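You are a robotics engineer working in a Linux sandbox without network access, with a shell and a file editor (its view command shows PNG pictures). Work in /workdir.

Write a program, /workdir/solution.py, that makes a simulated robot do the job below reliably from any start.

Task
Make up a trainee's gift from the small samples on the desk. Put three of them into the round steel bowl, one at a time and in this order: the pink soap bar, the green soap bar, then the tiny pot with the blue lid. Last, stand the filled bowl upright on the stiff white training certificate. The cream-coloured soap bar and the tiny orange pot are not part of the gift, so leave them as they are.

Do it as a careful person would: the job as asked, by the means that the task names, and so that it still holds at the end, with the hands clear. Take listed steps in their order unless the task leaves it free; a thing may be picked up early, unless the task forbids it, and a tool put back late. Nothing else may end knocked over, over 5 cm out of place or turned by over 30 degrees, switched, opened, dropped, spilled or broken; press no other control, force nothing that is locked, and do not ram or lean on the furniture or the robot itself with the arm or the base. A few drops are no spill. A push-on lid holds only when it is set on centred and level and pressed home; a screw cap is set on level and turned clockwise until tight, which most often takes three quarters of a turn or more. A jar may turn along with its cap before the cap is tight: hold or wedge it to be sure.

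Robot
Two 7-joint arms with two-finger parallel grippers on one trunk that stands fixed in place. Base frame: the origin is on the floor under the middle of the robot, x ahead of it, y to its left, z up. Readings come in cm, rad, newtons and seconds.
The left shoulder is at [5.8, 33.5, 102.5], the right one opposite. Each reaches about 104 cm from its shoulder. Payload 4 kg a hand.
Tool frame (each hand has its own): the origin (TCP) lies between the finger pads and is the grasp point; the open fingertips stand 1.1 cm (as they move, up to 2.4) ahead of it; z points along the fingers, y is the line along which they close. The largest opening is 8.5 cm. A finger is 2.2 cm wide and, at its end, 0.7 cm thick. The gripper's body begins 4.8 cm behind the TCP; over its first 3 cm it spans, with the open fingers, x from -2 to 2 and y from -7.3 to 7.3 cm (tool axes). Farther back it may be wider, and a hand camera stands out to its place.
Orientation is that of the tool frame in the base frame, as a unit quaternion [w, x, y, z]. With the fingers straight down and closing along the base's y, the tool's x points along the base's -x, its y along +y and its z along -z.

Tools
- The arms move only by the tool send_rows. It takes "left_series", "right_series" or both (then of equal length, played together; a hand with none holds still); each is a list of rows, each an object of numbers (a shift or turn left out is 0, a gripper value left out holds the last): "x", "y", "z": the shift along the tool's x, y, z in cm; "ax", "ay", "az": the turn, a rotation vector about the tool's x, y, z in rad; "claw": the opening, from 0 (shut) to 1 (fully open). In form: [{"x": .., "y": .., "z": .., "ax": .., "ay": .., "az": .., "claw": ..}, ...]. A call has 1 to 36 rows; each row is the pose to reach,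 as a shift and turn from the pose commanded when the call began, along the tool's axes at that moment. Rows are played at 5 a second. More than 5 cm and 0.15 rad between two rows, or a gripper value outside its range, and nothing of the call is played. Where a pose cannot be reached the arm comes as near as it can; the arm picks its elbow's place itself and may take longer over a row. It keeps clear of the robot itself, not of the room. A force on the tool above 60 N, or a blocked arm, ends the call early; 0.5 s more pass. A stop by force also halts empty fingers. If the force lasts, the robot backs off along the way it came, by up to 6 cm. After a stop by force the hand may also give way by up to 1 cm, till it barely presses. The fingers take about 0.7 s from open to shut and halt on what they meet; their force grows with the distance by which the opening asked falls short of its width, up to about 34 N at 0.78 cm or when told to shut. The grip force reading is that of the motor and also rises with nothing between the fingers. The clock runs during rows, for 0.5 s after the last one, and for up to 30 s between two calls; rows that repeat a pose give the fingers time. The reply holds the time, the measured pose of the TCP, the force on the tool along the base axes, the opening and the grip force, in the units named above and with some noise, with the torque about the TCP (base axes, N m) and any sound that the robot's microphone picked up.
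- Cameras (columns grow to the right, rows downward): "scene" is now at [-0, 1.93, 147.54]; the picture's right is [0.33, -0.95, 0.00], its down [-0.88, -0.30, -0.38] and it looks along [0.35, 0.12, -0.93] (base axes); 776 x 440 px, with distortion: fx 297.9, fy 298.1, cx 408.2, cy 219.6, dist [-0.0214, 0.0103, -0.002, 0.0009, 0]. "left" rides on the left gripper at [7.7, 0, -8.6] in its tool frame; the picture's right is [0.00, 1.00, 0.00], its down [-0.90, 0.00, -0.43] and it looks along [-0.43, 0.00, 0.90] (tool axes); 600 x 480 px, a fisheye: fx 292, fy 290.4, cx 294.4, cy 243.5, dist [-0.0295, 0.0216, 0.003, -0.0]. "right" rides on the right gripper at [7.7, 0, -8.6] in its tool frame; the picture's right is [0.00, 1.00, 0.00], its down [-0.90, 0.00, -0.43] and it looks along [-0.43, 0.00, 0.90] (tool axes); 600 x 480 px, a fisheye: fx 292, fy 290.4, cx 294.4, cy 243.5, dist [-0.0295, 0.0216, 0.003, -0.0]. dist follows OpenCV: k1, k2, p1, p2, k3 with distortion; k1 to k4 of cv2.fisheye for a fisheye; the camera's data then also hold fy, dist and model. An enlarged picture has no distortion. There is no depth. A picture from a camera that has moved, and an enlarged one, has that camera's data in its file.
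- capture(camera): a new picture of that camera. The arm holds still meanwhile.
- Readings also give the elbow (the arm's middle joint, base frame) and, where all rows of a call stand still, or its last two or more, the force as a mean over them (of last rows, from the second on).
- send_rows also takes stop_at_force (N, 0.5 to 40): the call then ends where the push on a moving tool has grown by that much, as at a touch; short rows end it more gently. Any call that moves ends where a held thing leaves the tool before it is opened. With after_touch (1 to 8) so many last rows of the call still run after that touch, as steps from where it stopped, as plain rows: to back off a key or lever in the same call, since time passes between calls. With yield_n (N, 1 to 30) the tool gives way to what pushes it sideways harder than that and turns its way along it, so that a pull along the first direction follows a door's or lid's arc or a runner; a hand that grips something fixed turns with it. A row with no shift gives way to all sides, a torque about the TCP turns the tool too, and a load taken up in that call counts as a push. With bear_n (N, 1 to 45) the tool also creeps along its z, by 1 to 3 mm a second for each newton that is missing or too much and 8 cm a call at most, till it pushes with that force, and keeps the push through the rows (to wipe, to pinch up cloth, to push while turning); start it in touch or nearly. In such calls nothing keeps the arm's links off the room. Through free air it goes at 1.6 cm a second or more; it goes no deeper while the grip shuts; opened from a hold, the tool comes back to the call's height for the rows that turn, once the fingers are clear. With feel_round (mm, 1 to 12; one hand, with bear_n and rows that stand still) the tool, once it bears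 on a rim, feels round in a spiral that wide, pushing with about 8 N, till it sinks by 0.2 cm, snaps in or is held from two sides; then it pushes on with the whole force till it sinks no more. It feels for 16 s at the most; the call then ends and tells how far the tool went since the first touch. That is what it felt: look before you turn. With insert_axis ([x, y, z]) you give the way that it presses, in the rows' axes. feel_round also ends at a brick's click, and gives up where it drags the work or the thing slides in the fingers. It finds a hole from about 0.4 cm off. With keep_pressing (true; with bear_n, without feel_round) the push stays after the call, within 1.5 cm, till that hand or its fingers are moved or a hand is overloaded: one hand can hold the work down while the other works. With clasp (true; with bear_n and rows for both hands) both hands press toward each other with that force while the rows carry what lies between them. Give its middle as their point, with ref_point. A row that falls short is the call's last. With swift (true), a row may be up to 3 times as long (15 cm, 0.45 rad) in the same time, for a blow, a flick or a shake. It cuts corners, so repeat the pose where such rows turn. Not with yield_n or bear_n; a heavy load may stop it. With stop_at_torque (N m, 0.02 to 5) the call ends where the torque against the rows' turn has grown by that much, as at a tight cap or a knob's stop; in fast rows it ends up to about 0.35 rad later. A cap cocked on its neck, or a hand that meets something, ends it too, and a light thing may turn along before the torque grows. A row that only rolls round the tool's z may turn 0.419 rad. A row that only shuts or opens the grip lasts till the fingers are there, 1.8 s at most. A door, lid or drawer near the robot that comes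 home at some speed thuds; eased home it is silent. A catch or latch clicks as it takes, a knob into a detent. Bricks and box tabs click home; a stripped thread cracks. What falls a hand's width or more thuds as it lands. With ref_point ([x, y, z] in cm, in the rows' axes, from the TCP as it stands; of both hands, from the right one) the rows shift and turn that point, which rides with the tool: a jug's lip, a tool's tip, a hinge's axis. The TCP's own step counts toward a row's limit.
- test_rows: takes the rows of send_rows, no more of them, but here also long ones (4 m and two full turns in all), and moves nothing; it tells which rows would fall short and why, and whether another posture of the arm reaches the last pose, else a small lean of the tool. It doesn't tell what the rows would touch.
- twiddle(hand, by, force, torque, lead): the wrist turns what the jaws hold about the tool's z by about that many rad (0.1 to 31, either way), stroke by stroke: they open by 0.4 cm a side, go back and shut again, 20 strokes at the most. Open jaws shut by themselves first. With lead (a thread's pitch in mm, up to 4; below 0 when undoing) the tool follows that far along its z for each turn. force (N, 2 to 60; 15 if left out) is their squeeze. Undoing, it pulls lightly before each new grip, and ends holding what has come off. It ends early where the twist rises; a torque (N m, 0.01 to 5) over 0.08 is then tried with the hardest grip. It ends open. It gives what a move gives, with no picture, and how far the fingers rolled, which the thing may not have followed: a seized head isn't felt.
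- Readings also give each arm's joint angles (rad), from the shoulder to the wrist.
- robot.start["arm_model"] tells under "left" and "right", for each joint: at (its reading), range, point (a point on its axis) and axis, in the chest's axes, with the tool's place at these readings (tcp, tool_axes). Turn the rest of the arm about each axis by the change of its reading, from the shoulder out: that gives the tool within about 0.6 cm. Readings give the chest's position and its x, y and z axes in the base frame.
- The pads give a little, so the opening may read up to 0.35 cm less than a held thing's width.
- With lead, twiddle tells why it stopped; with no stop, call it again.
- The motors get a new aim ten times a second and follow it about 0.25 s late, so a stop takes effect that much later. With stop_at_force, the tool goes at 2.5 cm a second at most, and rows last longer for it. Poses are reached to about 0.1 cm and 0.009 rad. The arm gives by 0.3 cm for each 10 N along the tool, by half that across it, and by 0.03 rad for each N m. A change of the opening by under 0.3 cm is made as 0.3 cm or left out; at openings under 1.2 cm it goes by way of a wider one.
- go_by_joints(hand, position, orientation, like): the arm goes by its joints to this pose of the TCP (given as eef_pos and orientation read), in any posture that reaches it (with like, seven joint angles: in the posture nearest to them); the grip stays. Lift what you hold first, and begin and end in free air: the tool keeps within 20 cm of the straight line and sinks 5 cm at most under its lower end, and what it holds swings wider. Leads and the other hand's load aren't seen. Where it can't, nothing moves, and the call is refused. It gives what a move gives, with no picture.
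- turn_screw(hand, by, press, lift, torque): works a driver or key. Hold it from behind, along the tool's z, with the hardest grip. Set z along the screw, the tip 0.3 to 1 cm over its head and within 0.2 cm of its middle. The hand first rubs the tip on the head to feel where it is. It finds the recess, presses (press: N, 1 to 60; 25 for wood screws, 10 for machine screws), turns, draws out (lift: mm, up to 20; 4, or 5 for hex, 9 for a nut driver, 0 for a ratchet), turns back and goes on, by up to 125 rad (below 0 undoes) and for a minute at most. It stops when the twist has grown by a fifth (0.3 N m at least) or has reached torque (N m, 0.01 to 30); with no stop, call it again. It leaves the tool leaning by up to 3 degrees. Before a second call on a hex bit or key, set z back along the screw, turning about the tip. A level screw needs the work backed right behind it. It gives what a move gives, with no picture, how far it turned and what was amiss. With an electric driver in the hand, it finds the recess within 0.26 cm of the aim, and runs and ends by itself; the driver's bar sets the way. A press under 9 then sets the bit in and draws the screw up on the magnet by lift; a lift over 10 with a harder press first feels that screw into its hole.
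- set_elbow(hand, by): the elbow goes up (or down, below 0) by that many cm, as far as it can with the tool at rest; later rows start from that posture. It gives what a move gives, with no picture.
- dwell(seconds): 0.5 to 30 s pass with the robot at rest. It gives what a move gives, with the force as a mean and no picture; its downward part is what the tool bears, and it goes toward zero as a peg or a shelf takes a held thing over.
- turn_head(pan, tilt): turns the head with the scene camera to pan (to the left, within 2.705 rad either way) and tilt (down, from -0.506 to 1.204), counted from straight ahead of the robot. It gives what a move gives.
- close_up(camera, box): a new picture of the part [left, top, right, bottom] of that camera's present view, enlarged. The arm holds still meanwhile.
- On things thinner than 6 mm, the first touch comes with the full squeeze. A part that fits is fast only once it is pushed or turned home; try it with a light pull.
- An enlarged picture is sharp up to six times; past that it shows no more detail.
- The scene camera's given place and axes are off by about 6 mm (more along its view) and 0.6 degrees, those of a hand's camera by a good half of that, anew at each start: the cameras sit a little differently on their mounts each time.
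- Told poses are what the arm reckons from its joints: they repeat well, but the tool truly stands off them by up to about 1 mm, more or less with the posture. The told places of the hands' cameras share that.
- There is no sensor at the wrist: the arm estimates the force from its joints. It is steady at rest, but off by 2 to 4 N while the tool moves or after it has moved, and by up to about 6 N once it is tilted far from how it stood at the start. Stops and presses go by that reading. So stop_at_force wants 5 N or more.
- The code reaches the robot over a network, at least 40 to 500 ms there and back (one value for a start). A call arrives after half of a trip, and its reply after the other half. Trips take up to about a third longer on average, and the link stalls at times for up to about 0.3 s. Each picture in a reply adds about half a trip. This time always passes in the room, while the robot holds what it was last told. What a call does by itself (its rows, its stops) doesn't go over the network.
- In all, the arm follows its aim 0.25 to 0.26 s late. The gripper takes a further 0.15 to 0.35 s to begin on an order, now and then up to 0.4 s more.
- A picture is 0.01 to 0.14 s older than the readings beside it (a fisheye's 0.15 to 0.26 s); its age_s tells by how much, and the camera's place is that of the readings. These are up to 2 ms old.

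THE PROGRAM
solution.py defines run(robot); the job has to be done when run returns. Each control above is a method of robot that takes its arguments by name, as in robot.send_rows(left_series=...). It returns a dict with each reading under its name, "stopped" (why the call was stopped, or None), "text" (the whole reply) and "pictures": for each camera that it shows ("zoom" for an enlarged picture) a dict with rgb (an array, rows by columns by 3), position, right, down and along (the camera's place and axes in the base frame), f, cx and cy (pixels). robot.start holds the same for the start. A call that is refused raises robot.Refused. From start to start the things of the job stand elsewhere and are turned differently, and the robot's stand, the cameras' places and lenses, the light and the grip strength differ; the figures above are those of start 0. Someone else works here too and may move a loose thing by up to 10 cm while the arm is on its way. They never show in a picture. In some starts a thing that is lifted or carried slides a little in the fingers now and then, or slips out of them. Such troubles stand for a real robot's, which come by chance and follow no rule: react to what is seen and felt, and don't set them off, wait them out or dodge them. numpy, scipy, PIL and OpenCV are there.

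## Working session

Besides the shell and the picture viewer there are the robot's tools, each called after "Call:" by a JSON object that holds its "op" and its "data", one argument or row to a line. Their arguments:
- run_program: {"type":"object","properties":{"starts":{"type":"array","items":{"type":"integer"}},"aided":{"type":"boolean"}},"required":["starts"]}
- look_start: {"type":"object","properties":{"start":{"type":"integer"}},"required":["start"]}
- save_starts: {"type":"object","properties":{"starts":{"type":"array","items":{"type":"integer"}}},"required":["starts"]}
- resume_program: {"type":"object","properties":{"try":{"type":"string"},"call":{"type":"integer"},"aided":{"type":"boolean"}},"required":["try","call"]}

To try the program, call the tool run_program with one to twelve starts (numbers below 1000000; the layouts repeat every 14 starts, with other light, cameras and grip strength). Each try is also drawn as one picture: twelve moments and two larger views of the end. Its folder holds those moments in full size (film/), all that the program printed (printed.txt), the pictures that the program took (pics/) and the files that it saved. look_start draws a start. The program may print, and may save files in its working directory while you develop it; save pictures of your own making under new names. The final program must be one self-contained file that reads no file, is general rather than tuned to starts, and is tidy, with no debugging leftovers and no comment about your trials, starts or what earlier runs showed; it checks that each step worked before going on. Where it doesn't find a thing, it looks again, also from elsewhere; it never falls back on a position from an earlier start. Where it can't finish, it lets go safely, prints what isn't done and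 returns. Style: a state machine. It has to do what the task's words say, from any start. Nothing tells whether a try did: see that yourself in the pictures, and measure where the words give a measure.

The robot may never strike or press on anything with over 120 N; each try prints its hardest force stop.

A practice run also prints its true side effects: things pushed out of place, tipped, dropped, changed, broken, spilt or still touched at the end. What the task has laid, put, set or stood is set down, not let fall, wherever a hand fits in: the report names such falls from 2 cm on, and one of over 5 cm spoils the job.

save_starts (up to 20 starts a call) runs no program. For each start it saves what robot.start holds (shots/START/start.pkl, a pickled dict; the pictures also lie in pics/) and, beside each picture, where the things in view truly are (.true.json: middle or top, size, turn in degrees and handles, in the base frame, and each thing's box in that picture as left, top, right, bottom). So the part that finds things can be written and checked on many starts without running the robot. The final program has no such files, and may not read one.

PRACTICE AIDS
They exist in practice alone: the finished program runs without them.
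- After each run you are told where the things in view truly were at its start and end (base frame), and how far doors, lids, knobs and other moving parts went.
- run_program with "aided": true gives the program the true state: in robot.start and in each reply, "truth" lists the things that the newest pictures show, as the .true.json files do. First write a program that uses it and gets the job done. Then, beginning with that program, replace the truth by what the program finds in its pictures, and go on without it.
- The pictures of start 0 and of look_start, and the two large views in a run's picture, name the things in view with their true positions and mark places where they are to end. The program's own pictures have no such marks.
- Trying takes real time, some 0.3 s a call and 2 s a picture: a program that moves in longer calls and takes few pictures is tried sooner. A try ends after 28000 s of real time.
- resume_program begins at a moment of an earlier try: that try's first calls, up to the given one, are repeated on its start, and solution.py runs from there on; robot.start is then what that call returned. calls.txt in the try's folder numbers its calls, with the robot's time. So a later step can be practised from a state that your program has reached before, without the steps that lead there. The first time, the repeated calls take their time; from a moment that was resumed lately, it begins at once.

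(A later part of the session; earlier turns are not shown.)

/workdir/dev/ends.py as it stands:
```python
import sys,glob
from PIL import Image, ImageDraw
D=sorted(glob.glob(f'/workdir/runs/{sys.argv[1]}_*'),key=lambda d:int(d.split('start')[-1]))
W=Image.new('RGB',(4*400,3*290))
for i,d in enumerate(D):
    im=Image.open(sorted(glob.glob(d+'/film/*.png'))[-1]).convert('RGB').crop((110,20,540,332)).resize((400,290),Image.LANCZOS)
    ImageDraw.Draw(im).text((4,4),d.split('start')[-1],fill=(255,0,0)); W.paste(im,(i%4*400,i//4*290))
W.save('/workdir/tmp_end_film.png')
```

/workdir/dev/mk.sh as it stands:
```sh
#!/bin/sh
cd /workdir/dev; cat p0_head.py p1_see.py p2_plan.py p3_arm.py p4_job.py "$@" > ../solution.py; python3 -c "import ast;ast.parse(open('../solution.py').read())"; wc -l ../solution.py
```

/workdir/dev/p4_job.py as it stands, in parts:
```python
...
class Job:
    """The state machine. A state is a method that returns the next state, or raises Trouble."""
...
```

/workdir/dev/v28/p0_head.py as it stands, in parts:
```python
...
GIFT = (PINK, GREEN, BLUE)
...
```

Call:
{"op": "run_program", "data": {
  "starts": [781508,444361,890584,538947,939586,843491,888852,808241,696312,236609,637220,921953]
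}}

```text
start 781508: the program ran to its end; ended at 233 s after 120 calls; force stops 0; side effects: none; picture: runs/036_start781508/film.png
truly, at the start (base frame, cm): unstamped soap bar middle [60.0, -6.0, 76.2], turned 90.0 degrees; steel wash bowl middle [55.0, 25.0, 78.8], turned 90.0 degrees; unstamped soap bar middle [68.0, 4.0, 76.2], turned 90.0 degrees; sample pot middle [68.0, 14.0, 76.4], turned 90.0 degrees; certificate holder middle [30.8, 3.9, 75.2], turned 91.0 degrees; toner box lid middle [29.2, -29.8, 87.2], turned to 4.6 degrees (shut 0.0, open 130.0); unstamped soap bar middle [57.0, 44.0, 76.2], turned 90.0 degrees; green folder middle [36.2, 49.5, 75.5], its own corners [[43.9, 36.2, 75.3], [44.8, 62.2, 75.5], [28.5, 62.8, 75.5], [27.6, 36.8, 75.4]], 100% lying open; large white wrapping sheet middle [62.2, 25.5, 75.0], its own corners [[76.6, -13.1, 75.0], [83.7, 60.6, 75.0], [47.8, 64.1, 75.1], [40.7, -9.6, 75.0]], 100% lying open; toner box middle [28.8, -29.8, 80.6], turned 92.0 degrees; wrapping paper offcut middle [60.0, -21.2, 75.0], its own corners [[74.1, -31.1, 75.0], [75.7, -14.2, 75.0], [45.9, -11.3, 75.0], [44.3, -28.2, 75.0]], 100% lying open; new toner cartridge middle [28.8, -29.8, 79.4], turned 92.0 degrees; red board folder middle [36.6, 54.5, 75.2], turned 87.0 degrees; sample pot middle [71.0, 26.0, 76.4], turned 90.0 degrees
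truly, at the end (base frame, cm): unstamped soap bar middle [33.6, 1.6, 77.6], turned 57.0 degrees; steel wash bowl middle [30.5, 3.7, 79.3], turned 88.0 degrees; unstamped soap bar middle [26.9, 4.4, 77.6], turned 148.0 degrees; sample pot middle [31.5, 8.6, 77.8], turned -177.0 degrees; certificate holder middle [30.8, 3.8, 75.2], turned 91.0 degrees; toner box lid middle [29.2, -29.8, 87.2], turned to 4.6 degrees (shut 0.0, open 130.0); large white wrapping sheet middle [62.2, 25.5, 75.0], its own corners [[76.6, -13.1, 75.0], [83.7, 60.6, 75.0], [47.8, 64.1, 75.1], [40.7, -9.6, 75.0]], 100% lying open; sample pot middle [71.0, 26.0, 76.4], turned 90.0 degrees; toner box middle [28.8, -29.8, 80.6], turned 92.0 degrees; new toner cartridge middle [28.8, -29.8, 79.4], turned 92.0 degrees; unstamped soap bar middle [57.0, 44.0, 76.2], turned 90.0 degrees
truly, parts that move: toner box lid turns from 0 (shut) to 130 (open) degrees: 4.6 at the start, 4.6 to 4.6 on the way, 4.6 at the end
carry_sample: the pink soap bar has slipped out of the fingers
carry_sample: the pink soap bar has slipped out of the fingers
The gift is made up and stands on the certificate.

start 444361: the program ran to its end; ended at 211 s after 105 calls; force stops 0; side effects: none; picture: runs/036_start444361/film.png
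truly, at the start (base frame, cm): unstamped soap bar middle [61.7, 1.9, 76.2], turned 19.0 degrees; steel wash bowl middle [60.0, 25.0, 78.8], turned 90.0 degrees; unstamped soap bar middle [73.0, 4.0, 76.2], turned 90.0 degrees; sample pot middle [73.0, 14.0, 76.4], turned 90.0 degrees; certificate holder middle [35.7, 16.2, 75.3], turned 166.0 degrees; toner box lid middle [34.2, -29.7, 87.2], turned to 4.6 degrees (shut 0.0, open 130.0); green folder middle [41.2, 49.5, 75.5], its own corners [[48.9, 36.2, 75.3], [49.8, 62.2, 75.5], [33.4, 62.8, 75.5], [32.5, 36.8, 75.4]], 100% lying open; unstamped soap bar middle [62.0, 44.0, 76.2], turned 90.0 degrees; toner box middle [33.8, -29.8, 80.6], turned 92.0 degrees; new toner cartridge middle [33.8, -29.8, 79.4], turned 92.0 degrees; large white wrapping sheet middle [67.2, 25.5, 75.0], its own corners [[81.6, -13.0, 75.0], [88.6, 60.6, 75.0], [52.8, 64.1, 75.1], [45.7, -9.6, 75.0]], 100% lying open; red board folder middle [41.6, 54.5, 75.2], turned 87.0 degrees; wrapping paper offcut middle [65.0, -21.2, 75.0], its own corners [[79.1, -31.1, 75.0], [80.8, -14.1, 75.0], [50.9, -11.3, 75.0], [49.3, -28.2, 75.0]], 100% lying open; sample pot middle [76.0, 26.0, 76.4], turned 90.0 degrees
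truly, at the end (base frame, cm): unstamped soap bar middle [34.1, 19.4, 77.6], turned 36.0 degrees; steel wash bowl middle [36.4, 16.1, 79.3], turned 97.0 degrees; unstamped soap bar middle [39.7, 15.0, 77.6], turned 127.0 degrees; sample pot middle [33.4, 12.0, 77.8], turned -19.0 degrees; certificate holder middle [35.7, 16.1, 75.3], turned 166.0 degrees; toner box lid middle [34.2, -29.7, 87.2], turned to 4.6 degrees (shut 0.0, open 130.0); large white wrapping sheet middle [67.2, 25.5, 75.0], its own corners [[81.6, -13.0, 75.0], [88.6, 60.6, 75.0], [52.8, 64.1, 75.1], [45.7, -9.6, 75.0]], 100% lying open; toner box middle [33.8, -29.8, 80.6], turned 92.0 degrees; sample pot middle [76.0, 26.0, 76.4], turned 90.0 degrees; new toner cartridge middle [33.8, -29.8, 79.4], turned 92.0 degrees; unstamped soap bar middle [62.0, 44.0, 76.2], turned 90.0 degrees
truly, parts that move: toner box lid turns from 0 (shut) to 130 (open) degrees: 4.6 at the start, 4.6 to 4.6 on the way, 4.6 at the end
carry_sample: the pink soap bar has slipped out of the fingers
The gift is made up and stands on the certificate.

start 890584: the program ran to its end; ended at 165 s after 89 calls; force stops 0; side effects: none; picture: runs/036_start890584/film.png
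truly, at the start (base frame, cm): unstamped soap bar middle [56.6, 6.3, 76.2], turned 129.0 degrees; steel wash bowl middle [52.4, 28.1, 78.8], turned 86.0 degrees; unstamped soap bar middle [68.0, 9.0, 76.2], turned 90.0 degrees; sample pot middle [68.0, 19.0, 76.4], turned 90.0 degrees; certificate holder middle [32.8, 22.5, 75.2], turned -94.0 degrees; unstamped soap bar middle [57.0, 49.0, 76.2], turned 90.0 degrees; green folder middle [36.2, 54.5, 75.5], its own corners [[43.9, 41.2, 75.3], [44.8, 67.2, 75.5], [28.5, 67.8, 75.5], [27.6, 41.8, 75.4]], 100% lying open; toner box lid middle [29.2, -24.8, 87.2], turned to 4.6 degrees (shut 0.0, open 130.0); red board folder middle [36.6, 59.5, 75.2], turned 87.0 degrees; toner box middle [28.8, -24.8, 80.6], turned 92.0 degrees; large white wrapping sheet middle [62.2, 30.5, 75.0], its own corners [[76.6, -8.1, 75.0], [83.7, 65.6, 75.0], [47.8, 69.1, 75.1], [40.7, -4.6, 75.0]], 100% lying open; wrapping paper offcut middle [60.0, -16.2, 75.0], its own corners [[74.1, -26.1, 75.0], [75.7, -9.2, 75.0], [45.9, -6.3, 75.0], [44.3, -23.2, 75.0]], 100% lying open; sample pot middle [71.0, 31.0, 76.4], turned 90.0 degrees
truly, at the end (base frame, cm): unstamped soap bar middle [35.2, 25.3, 77.6], turned 131.0 degrees; steel wash bowl middle [32.2, 22.6, 79.3], turned 81.0 degrees; unstamped soap bar middle [30.3, 19.9, 77.6], turned -140.0 degrees; sample pot middle [36.2, 18.5, 77.8], turned 38.0 degrees; certificate holder middle [32.8, 22.4, 75.2], turned -94.0 degrees; toner box lid middle [29.2, -24.8, 87.2], turned to 4.6 degrees (shut 0.0, open 130.0); large white wrapping sheet middle [62.2, 30.5, 75.0], its own corners [[76.6, -8.1, 75.0], [83.7, 65.6, 75.0], [47.8, 69.1, 75.1], [40.7, -4.6, 75.0]], 100% lying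 open; sample pot middle [71.0, 31.0, 76.4], turned 90.0 degrees; toner box middle [28.8, -24.8, 80.6], turned 92.0 degrees; new toner cartridge middle [28.8, -24.8, 79.4], turned 92.0 degrees
truly, parts that move: toner box lid turns from 0 (shut) to 130 (open) degrees: 4.6 at the start, 4.6 to 4.6 on the way, 4.6 at the end
The gift is made up and stands on the certificate.

start 538947: the program ran to its end; ended at 214 s after 96 calls; force stops 0; side effects: none; picture: runs/036_start538947/film.png
truly, at the start (base frame, cm): unstamped soap bar middle [61.9, -1.7, 76.2], turned 177.0 degrees; steel wash bowl middle [60.0, 30.0, 78.8], turned 90.0 degrees; unstamped soap bar middle [73.0, 9.0, 76.2], turned 90.0 degrees; sample pot middle [73.0, 19.0, 76.4], turned 90.0 degrees; certificate holder middle [37.3, 16.4, 75.3], turned -81.0 degrees; toner box lid middle [34.2, -24.8, 87.2], turned to 4.6 degrees (shut 0.0, open 130.0); toner box middle [33.8, -24.8, 80.6], turned 92.0 degrees; new toner cartridge middle [33.8, -24.8, 79.4], turned 92.0 degrees; green folder middle [41.2, 54.5, 75.5], its own corners [[48.9, 41.2, 75.3], [49.8, 67.2, 75.5], [33.5, 67.8, 75.5], [32.6, 41.8, 75.4]], 100% lying open; unstamped soap bar middle [62.0, 49.0, 76.2], turned 90.0 degrees; red board folder middle [41.6, 59.5, 75.2], turned 87.0 degrees; wrapping paper offcut middle [65.0, -16.2, 75.0], its own corners [[79.1, -26.1, 75.0], [80.7, -9.2, 75.0], [50.9, -6.3, 75.0], [49.3, -23.2, 75.0]], 100% lying open; large white wrapping sheet middle [67.2, 30.5, 75.0], its own corners [[81.6, -8.1, 75.0], [88.7, 65.6, 75.0], [52.8, 69.1, 75.1], [45.7, -4.6, 75.0]], 100% lying open
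truly, at the end (base frame, cm): unstamped soap bar middle [38.8, 20.1, 77.6], turned 159.0 degrees; steel wash bowl middle [37.5, 16.7, 79.3], turned 92.0 degrees; unstamped soap bar middle [35.6, 13.5, 77.6], turned 69.0 degrees; sample pot middle [40.8, 12.2, 77.8], turned 64.0 degrees; certificate holder middle [37.3, 16.3, 75.3], turned -81.0 degrees; toner box lid middle [34.2, -24.8, 87.2], turned to 4.6 degrees (shut 0.0, open 130.0); large white wrapping sheet middle [67.1, 30.4, 75.0], its own corners [[81.2, -8.3, 75.0], [88.8, 65.3, 75.0], [53.1, 69.0, 75.1], [45.4, -4.5, 75.0]], 100% lying open; toner box middle [33.8, -24.8, 80.6], turned 92.0 degrees; sample pot middle [75.9, 30.8, 76.4], turned 90.0 degrees; new toner cartridge middle [33.8, -24.8, 79.4], turned 92.0 degrees
truly, parts that move: toner box lid turns from 0 (shut) to 130 (open) degrees: 4.6 at the start, 4.6 to 4.6 on the way, 4.6 at the end
The gift is made up and stands on the certificate.

start 939586: the program ran to its end; ended at 187 s after 98 calls; force stops 0; side effects: none; picture: runs/036_start939586/film.png
truly, at the start (base frame, cm): unstamped soap bar middle [52.9, -7.4, 76.2], turned -179.0 degrees; steel wash bowl middle [50.8, 25.0, 78.8], turned -98.0 degrees; unstamped soap bar middle [73.0, 4.0, 76.2], turned 90.0 degrees; sample pot middle [73.0, 14.0, 76.4], turned 90.0 degrees; certificate holder middle [38.0, 0.8, 75.2], turned -95.0 degrees; toner box lid middle [34.2, -29.8, 87.2], turned to 4.6 degrees (shut 0.0, open 130.0); unstamped soap bar middle [62.0, 44.0, 76.2], turned 90.0 degrees; large white wrapping sheet middle [67.2, 25.5, 75.0], its own corners [[81.6, -13.1, 75.0], [88.7, 60.6, 75.0], [52.8, 64.1, 75.1], [45.7, -9.6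, 75.0]], 100% lying open; toner box middle [33.8, -29.8, 80.6], turned 92.0 degrees; new toner cartridge middle [33.8, -29.8, 79.4], turned 92.0 degrees; green folder middle [41.2, 49.5, 75.5], its own corners [[48.9, 36.2, 75.3], [49.8, 62.2, 75.5], [33.5, 62.8, 75.5], [32.6, 36.8, 75.4]], 100% lying open; wrapping paper offcut middle [65.0, -21.2, 75.0], its own corners [[79.1, -31.1, 75.0], [80.7, -14.2, 75.0], [50.9, -11.3, 75.0], [49.3, -28.2, 75.0]], 100% lying open; sample pot middle [76.0, 26.0, 76.4], turned 90.0 degrees; red board folder middle [41.6, 54.5, 75.2], turned 87.0 degrees
truly, at the end (base frame, cm): unstamped soap bar middle [39.7, 4.0, 77.6], turned 149.0 degrees; steel wash bowl middle [38.0, 0.8, 79.3], turned -99.0 degrees; unstamped soap bar middle [37.5, -2.7, 77.6], turned 59.0 degrees; sample pot middle [43.3, -2.4, 77.8], turned 74.0 degrees; certificate holder middle [38.1, 0.7, 75.2], turned -95.0 degrees; toner box lid middle [34.2, -29.8, 87.2], turned to 4.6 degrees (shut 0.0, open 130.0); large white wrapping sheet middle [67.2, 25.5, 75.0], its own corners [[81.6, -13.1, 75.0], [88.7, 60.6, 75.0], [52.8, 64.0, 75.1], [45.7, -9.6, 75.0]], 100% lying open; toner box middle [33.8, -29.8, 80.6], turned 92.0 degrees; new toner cartridge middle [33.8, -29.8, 79.4], turned 92.0 degrees; sample pot middle [76.0, 26.0, 76.4], turned 90.0 degrees; unstamped soap bar middle [62.0, 44.0, 76.2], turned 90.0 degrees
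truly, parts that move: toner box lid turns from 0 (shut) to 130 (open) degrees: 4.6 at the start, 4.6 to 4.6 on the way, 4.6 at the end
The gift is made up and stands on the certificate.

start 843491: the program ran to its end; ended at 204 s after 97 calls; force stops 0; side effects: none; picture: runs/036_start843491/film.png
truly, at the start (base frame, cm): unstamped soap bar middle [69.2, -1.8, 76.2], turned 145.0 degrees; steel wash bowl middle [60.0, 30.0, 78.8], turned 90.0 degrees; unstamped soap bar middle [73.0, 9.0, 76.2], turned 90.0 degrees; sample pot middle [73.0, 19.0, 76.4], turned 90.0 degrees; certificate holder middle [33.9, 10.8, 75.2], turned -105.0 degrees; toner box lid middle [34.2, -24.8, 87.2], turned to 4.6 degrees (shut 0.0, open 130.0); toner box middle [33.8, -24.8, 80.6], turned 92.0 degrees; new toner cartridge middle [33.8, -24.8, 79.4], turned 92.0 degrees; unstamped soap bar middle [62.0, 49.0, 76.2], turned 90.0 degrees; green folder middle [41.2, 54.5, 75.5], its own corners [[48.9, 41.2, 75.3], [49.8, 67.2, 75.5], [33.5, 67.8, 75.5], [32.6, 41.8, 75.4]], 100% lying open; large white wrapping sheet middle [67.2, 30.5, 75.0], its own corners [[81.6, -8.1, 75.0], [88.7, 65.6, 75.0], [52.8, 69.1, 75.1], [45.7, -4.6, 75.0]], 100% lying open; wrapping paper offcut middle [65.0, -16.2, 75.0], its own corners [[79.1, -26.1, 75.0], [80.7, -9.2, 75.0], [50.9, -6.3, 75.0], [49.3, -23.2, 75.0]], 100% lying open; red board folder middle [41.6, 59.5, 75.2], turned 87.0 degrees; sample pot middle [76.0, 31.0, 76.4], turned 90.0 degrees
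truly, at the end (base frame, cm): unstamped soap bar middle [36.5, 13.5, 77.6], turned 148.0 degrees; steel wash bowl middle [33.4, 10.6, 79.3], turned 87.0 degrees; unstamped soap bar middle [31.6, 7.3, 77.6], turned 54.0 degrees; sample pot middle [36.7, 5.9, 77.8], turned 59.0 degrees; certificate holder middle [33.9, 10.7, 75.2], turned -106.0 degrees; toner box lid middle [34.2, -24.8, 87.2], turned to 4.6 degrees (shut 0.0, open 130.0); large white wrapping sheet middle [67.2, 30.5, 75.0], its own corners [[81.6, -8.1, 75.0], [88.7, 65.6, 75.0], [52.8, 69.1, 75.1], [45.7, -4.6, 75.0]], 100% lying open; toner box middle [33.8, -24.8, 80.6], turned 92.0 degrees; sample pot middle [76.0, 31.0, 76.4], turned 90.0 degrees; new toner cartridge middle [33.8, -24.8, 79.4], turned 92.0 degrees
truly, parts that move: toner box lid turns from 0 (shut) to 130 (open) degrees: 4.6 at the start, 4.6 to 4.6 on the way, 4.6 at the end
The gift is made up and stands on the certificate.

start 888852: the program ran to its end; ended at 181 s after 98 calls; force stops 0; side effects: none; picture: runs/036_start888852/film.png
truly, at the start (base frame, cm): unstamped soap bar middle [63.0, -5.8, 76.2], turned -150.0 degrees; steel wash bowl middle [55.0, 25.0, 78.8], turned 90.0 degrees; unstamped soap bar middle [68.0, 4.0, 76.2], turned 90.0 degrees; sample pot middle [68.0, 14.0, 76.4], turned 90.0 degrees; certificate holder middle [29.9, 10.3, 75.3], turned -69.0 degrees; toner box lid middle [29.2, -29.8, 87.2], turned to 4.6 degrees (shut 0.0, open 130.0); toner box middle [28.8, -29.8, 80.6], turned 92.0 degrees; new toner cartridge middle [28.8, -29.8, 79.4], turned 92.0 degrees; green folder middle [36.2, 49.5, 75.5], its own corners [[43.9, 36.2, 75.3], [44.8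, 62.2, 75.5], [28.4, 62.8, 75.5], [27.5, 36.8, 75.4]], 100% lying open; large white wrapping sheet middle [62.2, 25.5, 75.0], its own corners [[76.6, -13.0, 75.0], [83.6, 60.6, 75.0], [47.8, 64.1, 75.1], [40.7, -9.6, 75.0]], 100% lying open; unstamped soap bar middle [57.0, 44.0, 76.2], turned 90.0 degrees
truly, at the end (base frame, cm): unstamped soap bar middle [28.3, 13.3, 77.6], turned -146.0 degrees; steel wash bowl middle [30.5, 10.0, 79.3], turned 95.0 degrees; unstamped soap bar middle [33.3, 8.0, 77.6], turned 124.0 degrees; sample pot middle [27.1, 5.8, 77.8], turned -21.0 degrees; certificate holder middle [29.9, 10.2, 75.2], turned -69.0 degrees; toner box lid middle [29.2, -29.8, 87.2], turned to 4.6 degrees (shut 0.0, open 130.0); large white wrapping sheet middle [62.2, 25.5, 75.0], its own corners [[76.6, -13.0, 75.0], [83.6, 60.6, 75.0], [47.8, 64.1, 75.1], [40.7, -9.6, 75.0]], 100% lying open; sample pot middle [71.0, 26.0, 76.4], turned 90.0 degrees; toner box middle [28.8, -29.8, 80.6], turned 92.0 degrees; new toner cartridge middle [28.8, -29.8, 79.4], turned 92.0 degrees; unstamped soap bar middle [57.0, 44.0, 76.2], turned 90.0 degrees
truly, parts that move: toner box lid turns from 0 (shut) to 130 (open) degrees: 4.6 at the start, 4.6 to 4.6 on the way, 4.6 at the end
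The gift is made up and stands on the certificate.

start 808241: the program ran to its end; ended at 180 s after 99 calls; force stops 0; side effects: none; picture: runs/036_start808241/film.png
truly, at the start (base frame, cm): unstamped soap bar middle [64.8, -6.7, 76.2], turned 83.0 degrees; steel wash bowl middle [55.0, 25.0, 78.8], turned 90.0 degrees; unstamped soap bar middle [68.0, 4.0, 76.2], turned 90.0 degrees; sample pot middle [68.0, 14.0, 76.4], turned 90.0 degrees; certificate holder middle [30.7, 1.1, 75.3], turned 98.0 degrees; toner box lid middle [29.2, -29.8, 87.2], turned to 4.6 degrees (shut 0.0, open 130.0); toner box middle [28.8, -29.8, 80.6], turned 92.0 degrees; wrapping paper offcut middle [60.0, -21.2, 75.0], its own corners [[74.1, -31.1, 75.0], [75.7, -14.2, 75.0], [45.9, -11.3, 75.0], [44.3, -28.2, 75.0]], 100% lying open; new toner cartridge middle [28.8, -29.8, 79.4], turned 92.0 degrees; large white wrapping sheet middle [62.2, 25.5, 75.0], its own corners [[76.6, -13.1, 75.0], [83.7, 60.6, 75.0], [47.8, 64.1, 75.1], [40.7, -9.6, 75.0]], 100% lying open; unstamped soap bar middle [57.0, 44.0, 76.2], turned 90.0 degrees; green folder middle [36.2, 49.5, 75.5], its own corners [[43.9, 36.2, 75.3], [44.8, 62.2, 75.5], [28.5, 62.8, 75.5], [27.6, 36.8, 75.4]], 100% lying open; sample pot middle [71.0, 26.0, 76.4], turned 90.0 degrees
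truly, at the end (base frame, cm): unstamped soap bar middle [27.2, 2.0, 77.6], turned 62.0 degrees; steel wash bowl middle [30.9, 1.0, 79.3], turned 91.0 degrees; unstamped soap bar middle [33.3, -1.9, 77.6], turned 150.0 degrees; sample pot middle [34.0, 4.7, 77.8], turned 155.0 degrees; certificate holder middle [30.7, 1.0, 75.2], turned 98.0 degrees; toner box lid middle [29.2, -29.8, 87.2], turned to 4.6 degrees (shut 0.0, open 130.0); large white wrapping sheet middle [62.2, 25.5, 75.0], its own corners [[76.6, -13.1, 75.0], [83.7, 60.6, 75.0], [47.8, 64.0, 75.1], [40.7, -9.6, 75.0]], 100% lying open; sample pot middle [71.0, 26.0, 76.4], turned 90.0 degrees; toner box middle [28.8, -29.8, 80.6], turned 92.0 degrees; new toner cartridge middle [28.8, -29.8, 79.4], turned 92.0 degrees; unstamped soap bar middle [57.0, 44.0, 76.2], turned 90.0 degrees
truly, parts that move: toner box lid turns from 0 (shut) to 130 (open) degrees: 4.6 at the start, 4.6 to 4.6 on the way, 4.6 at the end
The gift is made up and stands on the certificate.

start 696312: the program ran to its end; ended at 187 s after 98 calls; force stops 0; side effects: none; picture: runs/036_start696312/film.png
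truly, at the start (base frame, cm): unstamped soap bar middle [62.0, 1.5, 76.2], turned -20.0 degrees; steel wash bowl middle [60.0, 30.0, 78.8], turned 90.0 degrees; unstamped soap bar middle [73.0, 9.0, 76.2], turned 90.0 degrees; sample pot middle [73.0, 19.0, 76.4], turned 90.0 degrees; certificate holder middle [35.2, 13.8, 75.3], turned -172.0 degrees; toner box lid middle [34.2, -24.8, 87.2], turned to 4.6 degrees (shut 0.0, open 130.0); green folder middle [41.2, 54.5, 75.5], its own corners [[48.9, 41.2, 75.3], [49.8, 67.2, 75.5], [33.5, 67.8, 75.5], [32.6, 41.8, 75.4]], 100% lying open; unstamped soap bar middle [62.0, 49.0, 76.2], turned 90.0 degrees; red board folder middle [41.6, 59.5, 75.2], turned 87.0 degrees; toner box middle [33.8, -24.8, 80.6], turned 92.0 degrees; large white wrapping sheet middle [67.2, 30.5, 75.0], its own corners [[81.6, -8.1, 75.0], [88.7, 65.6, 75.0], [52.8, 69.1, 75.1], [45.7, -4.6, 75.0]], 100% lying open; new toner cartridge middle [33.8, -24.8, 79.4], turned 92.0 degrees; sample pot middle [76.0, 31.0, 76.4], turned 90.0 degrees
truly, at the end (base frame, cm): unstamped soap bar middle [36.4, 17.8, 77.6], turned -17.0 degrees; steel wash bowl middle [35.5, 14.3, 79.3], turned 97.0 degrees; unstamped soap bar middle [33.6, 11.0, 77.6], turned 72.0 degrees; sample pot middle [40.3, 11.7, 77.8], turned 78.0 degrees; certificate holder middle [35.3, 13.7, 75.3], turned -172.0 degrees; toner box lid middle [34.2, -24.8, 87.2], turned to 4.6 degrees (shut 0.0, open 130.0); large white wrapping sheet middle [67.2, 30.5, 75.0], its own corners [[81.6, -8.0, 75.0], [88.7, 65.6, 75.0], [52.8, 69.0, 75.1], [45.7, -4.6, 75.0]], 100% lying open; toner box middle [33.8, -24.8, 80.6], turned 92.0 degrees; sample pot middle [76.0, 31.0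, 76.4], turned 90.0 degrees; new toner cartridge middle [33.8, -24.8, 79.4], turned 92.0 degrees
truly, parts that move: toner box lid turns from 0 (shut) to 130 (open) degrees: 4.6 at the start, 4.6 to 4.6 on the way, 4.6 at the end
The gift is made up and stands on the certificate.

start 236609: the program ran to its end; ended at 244 s after 127 calls; force stops 0; side effects: none; picture: runs/036_start236609/film.png
truly, at the start (base frame, cm): unstamped soap bar middle [62.2, -0.7, 76.2], turned -149.0 degrees; steel wash bowl middle [60.0, 25.0, 78.8], turned 90.0 degrees; unstamped soap bar middle [73.0, 4.0, 76.2], turned 90.0 degrees; sample pot middle [73.0, 14.0, 76.4], turned 90.0 degrees; certificate holder middle [34.3, 17.0, 75.2], turned -77.0 degrees; toner box lid middle [34.2, -29.8, 87.2], turned to 4.6 degrees (shut 0.0, open 130.0); green folder middle [41.2, 49.5, 75.5], its own corners [[48.9, 36.2, 75.3], [49.8, 62.2, 75.5], [33.5, 62.8, 75.5], [32.6, 36.8, 75.4]], 100% lying open; unstamped soap bar middle [62.0, 44.0, 76.2], turned 90.0 degrees; red board folder middle [41.6, 54.5, 75.2], turned 87.0 degrees; toner box middle [33.8, -29.8, 80.6], turned 92.0 degrees; new toner cartridge middle [33.8, -29.8, 79.4], turned 92.0 degrees; large white wrapping sheet middle [67.2, 25.5, 75.0], its own corners [[81.6, -13.1, 75.0], [88.7, 60.6, 75.0], [52.8, 64.1, 75.1], [45.7, -9.6, 75.0]], 100% lying open; wrapping paper offcut middle [65.0, -21.2, 75.0], its own corners [[79.1, -31.1, 75.0], [80.7, -14.2, 75.0], [50.9, -11.3, 75.0], [49.3, -28.2, 75.0]], 100% lying open; sample pot middle [76.0, 26.0, 76.4], turned 90.0 degrees
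truly, at the end (base frame, cm): unstamped soap bar middle [32.3, 19.8, 77.6], turned -141.0 degrees; steel wash bowl middle [34.7, 17.0, 79.3], turned 99.0 degrees; unstamped soap bar middle [35.9, 13.5, 77.6], turned 129.0 degrees; sample pot middle [39.8, 18.6, 77.8], turned 124.0 degrees; certificate holder middle [34.3, 16.9, 75.2], turned -77.0 degrees; toner box lid middle [34.2, -29.8, 87.2], turned to 4.6 degrees (shut 0.0, open 130.0); large white wrapping sheet middle [67.2, 25.5, 75.0], its own corners [[81.6, -13.0, 75.0], [88.7, 60.6, 75.0], [52.8, 64.0, 75.1], [45.7, -9.6, 75.0]], 100% lying open; toner box middle [33.8, -29.8, 80.6], turned 92.0 degrees; new toner cartridge middle [33.8, -29.8, 79.4], turned 92.0 degrees; sample pot middle [76.0, 26.0, 76.4], turned 90.0 degrees; unstamped soap bar middle [62.0, 44.0, 76.2], turned 90.0 degrees
truly, parts that move: toner box lid turns from 0 (shut) to 130 (open) degrees: 4.6 at the start, 4.6 to 4.6 on the way, 4.6 at the end
carry_sample: the green soap bar has slipped out of the fingers
carry_bowl: the steel bowl does not hang well in the fingers
The gift is made up and stands on the certificate.

start 637220: the program ran to its end; ended at 175 s after 93 calls; force stops 0; side effects: none; picture: runs/036_start637220/film.png
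truly, at the start (base frame, cm): unstamped soap bar middle [61.6, -5.6, 76.2], turned 19.0 degrees; steel wash bowl middle [55.0, 25.0, 78.8], turned 90.0 degrees; unstamped soap bar middle [68.0, 4.0, 76.2], turned 90.0 degrees; sample pot middle [68.0, 14.0, 76.4], turned 90.0 degrees; certificate holder middle [30.3, 17.2, 75.2], turned 77.0 degrees; unstamped soap bar middle [57.0, 44.0, 76.2], turned 90.0 degrees; green folder middle [36.2, 49.5, 75.5], its own corners [[43.9, 36.2, 75.3], [44.8, 62.2, 75.5], [28.5, 62.8, 75.5], [27.6, 36.8, 75.4]], 100% lying open; large white wrapping sheet middle [62.2, 25.5, 75.0], its own corners [[76.6, -13.1, 75.0], [83.7, 60.6, 75.0], [47.8, 64.1, 75.1], [40.7, -9.6, 75.0]], 100% lying open; red board folder middle [36.6, 54.5, 75.2], turned 87.0 degrees; toner box lid middle [29.2, -29.8, 87.2], turned to 4.6 degrees (shut 0.0, open 130.0); sample pot middle [71.0, 26.0, 76.4], turned 90.0 degrees
truly, at the end (base frame, cm): unstamped soap bar middle [29.0, 19.6, 77.6], turned 35.0 degrees; steel wash bowl middle [30.9, 16.8, 79.3], turned 95.0 degrees; unstamped soap bar middle [32.0, 13.0, 77.6], turned 125.0 degrees; sample pot middle [36.2, 18.0, 77.8], turned 120.0 degrees; certificate holder middle [30.3, 17.0, 75.2], turned 77.0 degrees; toner box lid middle [29.2, -29.8, 87.2], turned to 4.6 degrees (shut 0.0, open 130.0); large white wrapping sheet middle [62.2, 25.5, 75.0], its own corners [[76.6, -13.0, 75.0], [83.7, 60.6, 75.0], [47.8, 64.1, 75.1], [40.7, -9.6, 75.0]], 100% lying open; sample pot middle [71.0, 26.0, 76.4], turned 90.0 degrees; toner box middle [28.8, -29.8, 80.6], turned 92.0 degrees; new toner cartridge middle [28.8, -29.8, 79.4], turned 92.0 degrees; unstamped soap bar middle [57.0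, 44.0, 76.2], turned 90.0 degrees
truly, parts that move: toner box lid turns from 0 (shut) to 130 (open) degrees: 4.6 at the start, 4.6 to 4.6 on the way, 4.6 at the end
The gift is made up and stands on the certificate.

start 921953: the program ran to its end; ended at 210 s after 97 calls; force stops 0; side effects: none; picture: runs/036_start921953/film.png
truly, at the start (base frame, cm): unstamped soap bar middle [63.1, 7.1, 76.2], turned -81.0 degrees; steel wash bowl middle [60.0, 30.0, 78.8], turned 90.0 degrees; unstamped soap bar middle [73.0, 9.0, 76.2], turned 90.0 degrees; sample pot middle [73.0, 19.0, 76.4], turned 90.0 degrees; certificate holder middle [34.7, 11.9, 75.3], turned -129.0 degrees; unstamped soap bar middle [62.0, 49.0, 76.2], turned 90.0 degrees; large white wrapping sheet middle [67.2, 30.5, 75.0], its own corners [[81.6, -8.1, 75.0], [88.7, 65.6, 75.0], [52.8, 69.1, 75.1], [45.7, -4.6, 75.0]], 100% lying open; green folder middle [41.2, 54.5, 75.5], its own corners [[48.9, 41.2, 75.3], [49.8, 67.2, 75.5], [33.5, 67.8, 75.5], [32.6, 41.8, 75.4]], 100% lying open; red board folder middle [41.6, 59.5, 75.2], turned 87.0 degrees; toner box lid middle [34.2, -24.8, 87.2], turned to 4.6 degrees (shut 0.0, open 130.0); sample pot middle [76.0, 31.0, 76.4], turned 90.0 degrees; toner box middle [33.8, -24.8, 80.6], turned 92.0 degrees; new toner cartridge middle [33.8, -24.8, 79.4], turned 92.0 degrees
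truly, at the end (base frame, cm): unstamped soap bar middle [37.9, 12.9, 77.6], turned -69.0 degrees; steel wash bowl middle [34.3, 11.7, 79.3], turned 84.0 degrees; unstamped soap bar middle [30.7, 11.1, 77.6], turned 51.0 degrees; sample pot middle [34.4, 5.8, 77.8], turned 26.0 degrees; certificate holder middle [34.7, 11.8, 75.3], turned -129.0 degrees; toner box lid middle [34.2, -24.8, 87.2], turned to 4.6 degrees (shut 0.0, open 130.0); large white wrapping sheet middle [67.2, 30.5, 75.0], its own corners [[81.6, -8.1, 75.0], [88.7, 65.6, 75.0], [52.8, 69.1, 75.1], [45.7, -4.6, 75.0]], 100% lying open; toner box middle [33.8, -24.8, 80.6], turned 92.0 degrees; sample pot middle [76.0, 31.0, 76.4], turned 90.0 degrees; new toner cartridge middle [33.8, -24.8, 79.4], turned 92.0 degrees
truly, parts that move: toner box lid turns from 0 (shut) to 130 (open) degrees: 4.6 at the start, 4.6 to 4.6 on the way, 4.6 at the end
The gift is made up and stands on the certificate.
```

```bash
cd /workdir; python3 dev/ends.py 036; ls runs/036_start781508
```

```text
calls.txt
film
film.png
pics
printed.txt
solution.py
```

View /workdir/tmp_end_film.png

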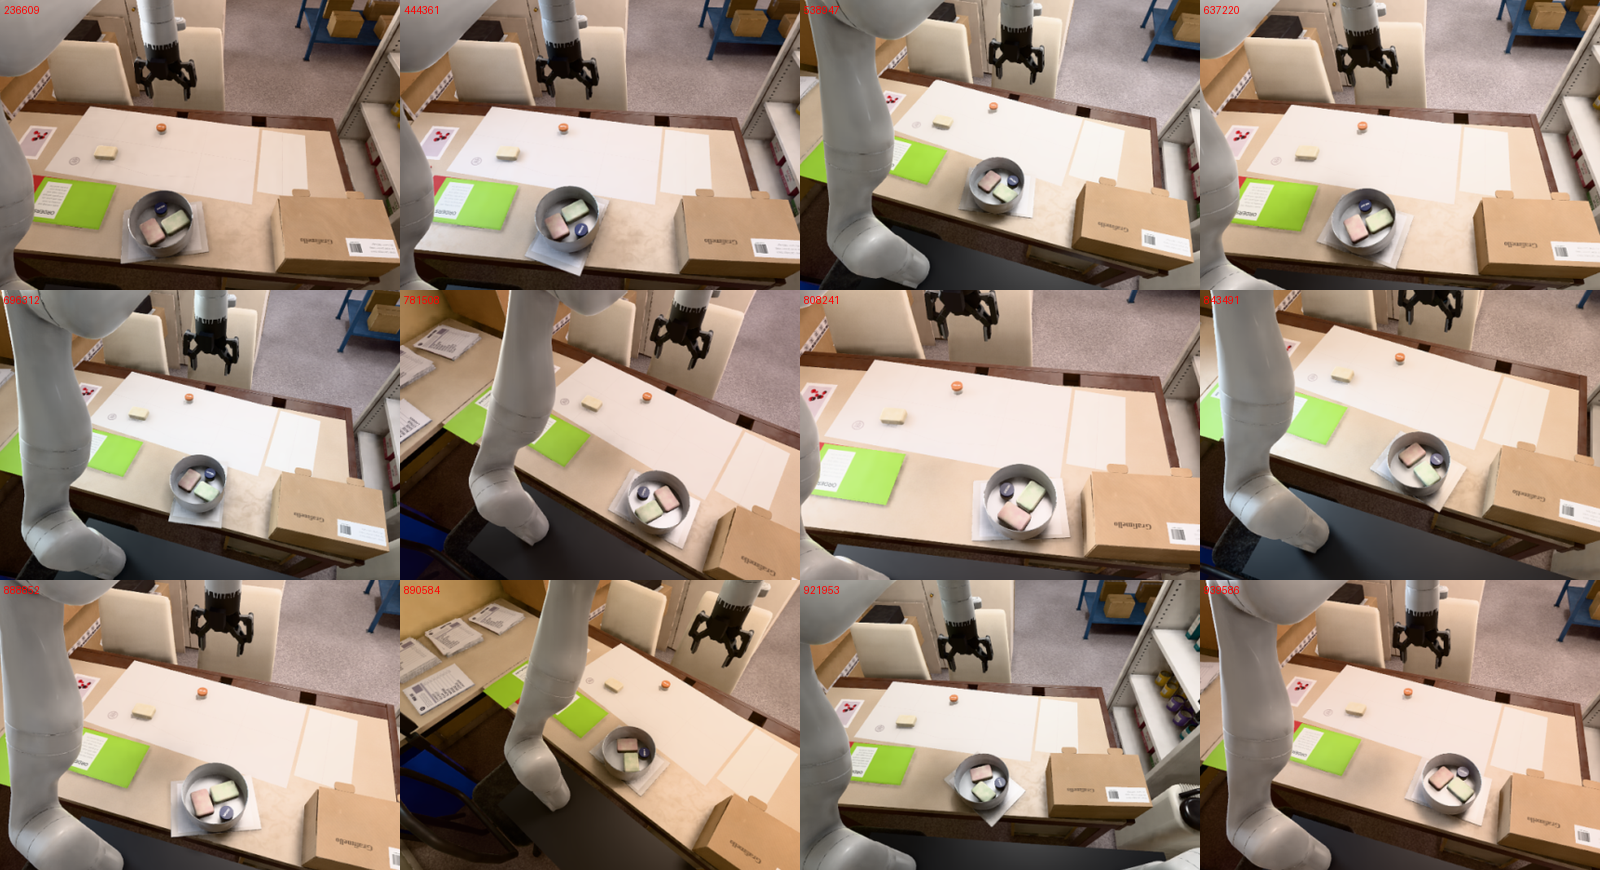

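```bash
cd /workdir; sed -n 55,75p runs/036_start890584/calls.txt; cat > dev/p9_rim.py <<'E'


# ---- development: force false alarms of the hanging check
_init = Job.__init__
def init(self, robot):
    _init(self, robot); self.least_rim = 1.1; self.placed = set(GIFT)
Job.__init__ = init
E
cd dev; ./mk.sh p5_dev.py p9_rim.py
```

```text
55 122.1 s send_rows
56 124.5 s send_rows
57 124.5 s capture
58 127.0 s send_rows
59 127.1 s capture
60 130.4 s send_rows
61 130.5 s capture
62 132.0 s send_rows
63 136.8 s send_rows
64 136.9 s capture
65 138.8 s send_rows
66 140.5 s send_rows
67 140.6 s capture
68 142.1 s send_rows
69 142.2 s capture
70 143.7 s send_rows
71 143.8 s capture
72 145.3 s send_rows
73 145.3 s capture
74 147.0 s send_rows
75 147.1 s capture
1242 ../solution.py
```

Call:
{"op": "resume_program", "data": {
  "try": "036_start890584",
  "call": 59
}}

```text
start 890584: the program ran to its end; ended at 281 s after 98 calls; force stops 0; side effects: none; picture: runs/037_start890584/film.png
truly, at the start (base frame, cm): unstamped soap bar middle [56.6, 6.3, 76.2], turned 129.0 degrees; steel wash bowl middle [52.4, 28.1, 78.8], turned 86.0 degrees; unstamped soap bar middle [68.0, 9.0, 76.2], turned 90.0 degrees; sample pot middle [68.0, 19.0, 76.4], turned 90.0 degrees; certificate holder middle [32.8, 22.5, 75.2], turned -94.0 degrees; unstamped soap bar middle [57.0, 49.0, 76.2], turned 90.0 degrees; green folder middle [36.2, 54.5, 75.5], its own corners [[43.9, 41.2, 75.3], [44.8, 67.2, 75.5], [28.5, 67.8, 75.5], [27.6, 41.8, 75.4]], 100% lying open; toner box lid middle [29.2, -24.8, 87.2], turned to 4.6 degrees (shut 0.0, open 130.0); red board folder middle [36.6, 59.5, 75.2], turned 87.0 degrees; toner box middle [28.8, -24.8, 80.6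], turned 92.0 degrees; large white wrapping sheet middle [62.2, 30.5, 75.0], its own corners [[76.6, -8.1, 75.0], [83.7, 65.6, 75.0], [47.8, 69.1, 75.1], [40.7, -4.6, 75.0]], 100% lying open; wrapping paper offcut middle [60.0, -16.2, 75.0], its own corners [[74.1, -26.1, 75.0], [75.7, -9.2, 75.0], [45.9, -6.3, 75.0], [44.3, -23.2, 75.0]], 100% lying open; sample pot middle [71.0, 31.0, 76.4], turned 90.0 degrees
truly, at the end (base frame, cm): unstamped soap bar middle [36.0, 25.3, 77.6], turned 125.0 degrees; steel wash bowl middle [33.0, 22.8, 79.3], turned 77.0 degrees; unstamped soap bar middle [30.6, 20.3, 77.6], turned -144.0 degrees; sample pot middle [36.5, 18.5, 77.8], turned 33.0 degrees; certificate holder middle [32.8, 22.4, 75.2], turned -94.0 degrees; toner box lid middle [29.2, -24.8, 87.2], turned to 4.6 degrees (shut 0.0, open 130.0); large white wrapping sheet middle [62.2, 30.5, 75.0], its own corners [[76.6, -8.1, 75.0], [83.7, 65.6, 75.0], [47.8, 69.0, 75.1], [40.7, -4.6, 75.0]], 100% lying open; sample pot middle [71.0, 31.0, 76.4], turned 90.0 degrees; toner box middle [28.8, -24.8, 80.6], turned 92.0 degrees; new toner cartridge middle [28.8, -24.8, 79.4], turned 92.0 degrees
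truly, parts that move: toner box lid turns from 0 (shut) to 130 (open) degrees: 4.6 at the start, 4.6 to 4.6 on the way, 4.6 at the end
carry_bowl: the steel bowl does not hang well in the fingers
carry_bowl: the steel bowl does not hang well in the fingers
carry_bowl: the steel bowl does not hang well in the fingers
The gift is made up and stands on the certificate.
```

```bash
cd /workdir/dev; ./mk.sh; cmp ../solution.py solution_v28.py && cmp ../solution.py ../runs/036_start781508/solution.py && echo same-as-tried; tail -n 4 ../solution.py
```

```text
1191 ../solution.py
same-as-tried


def run(robot):
    Job(robot).run()
```

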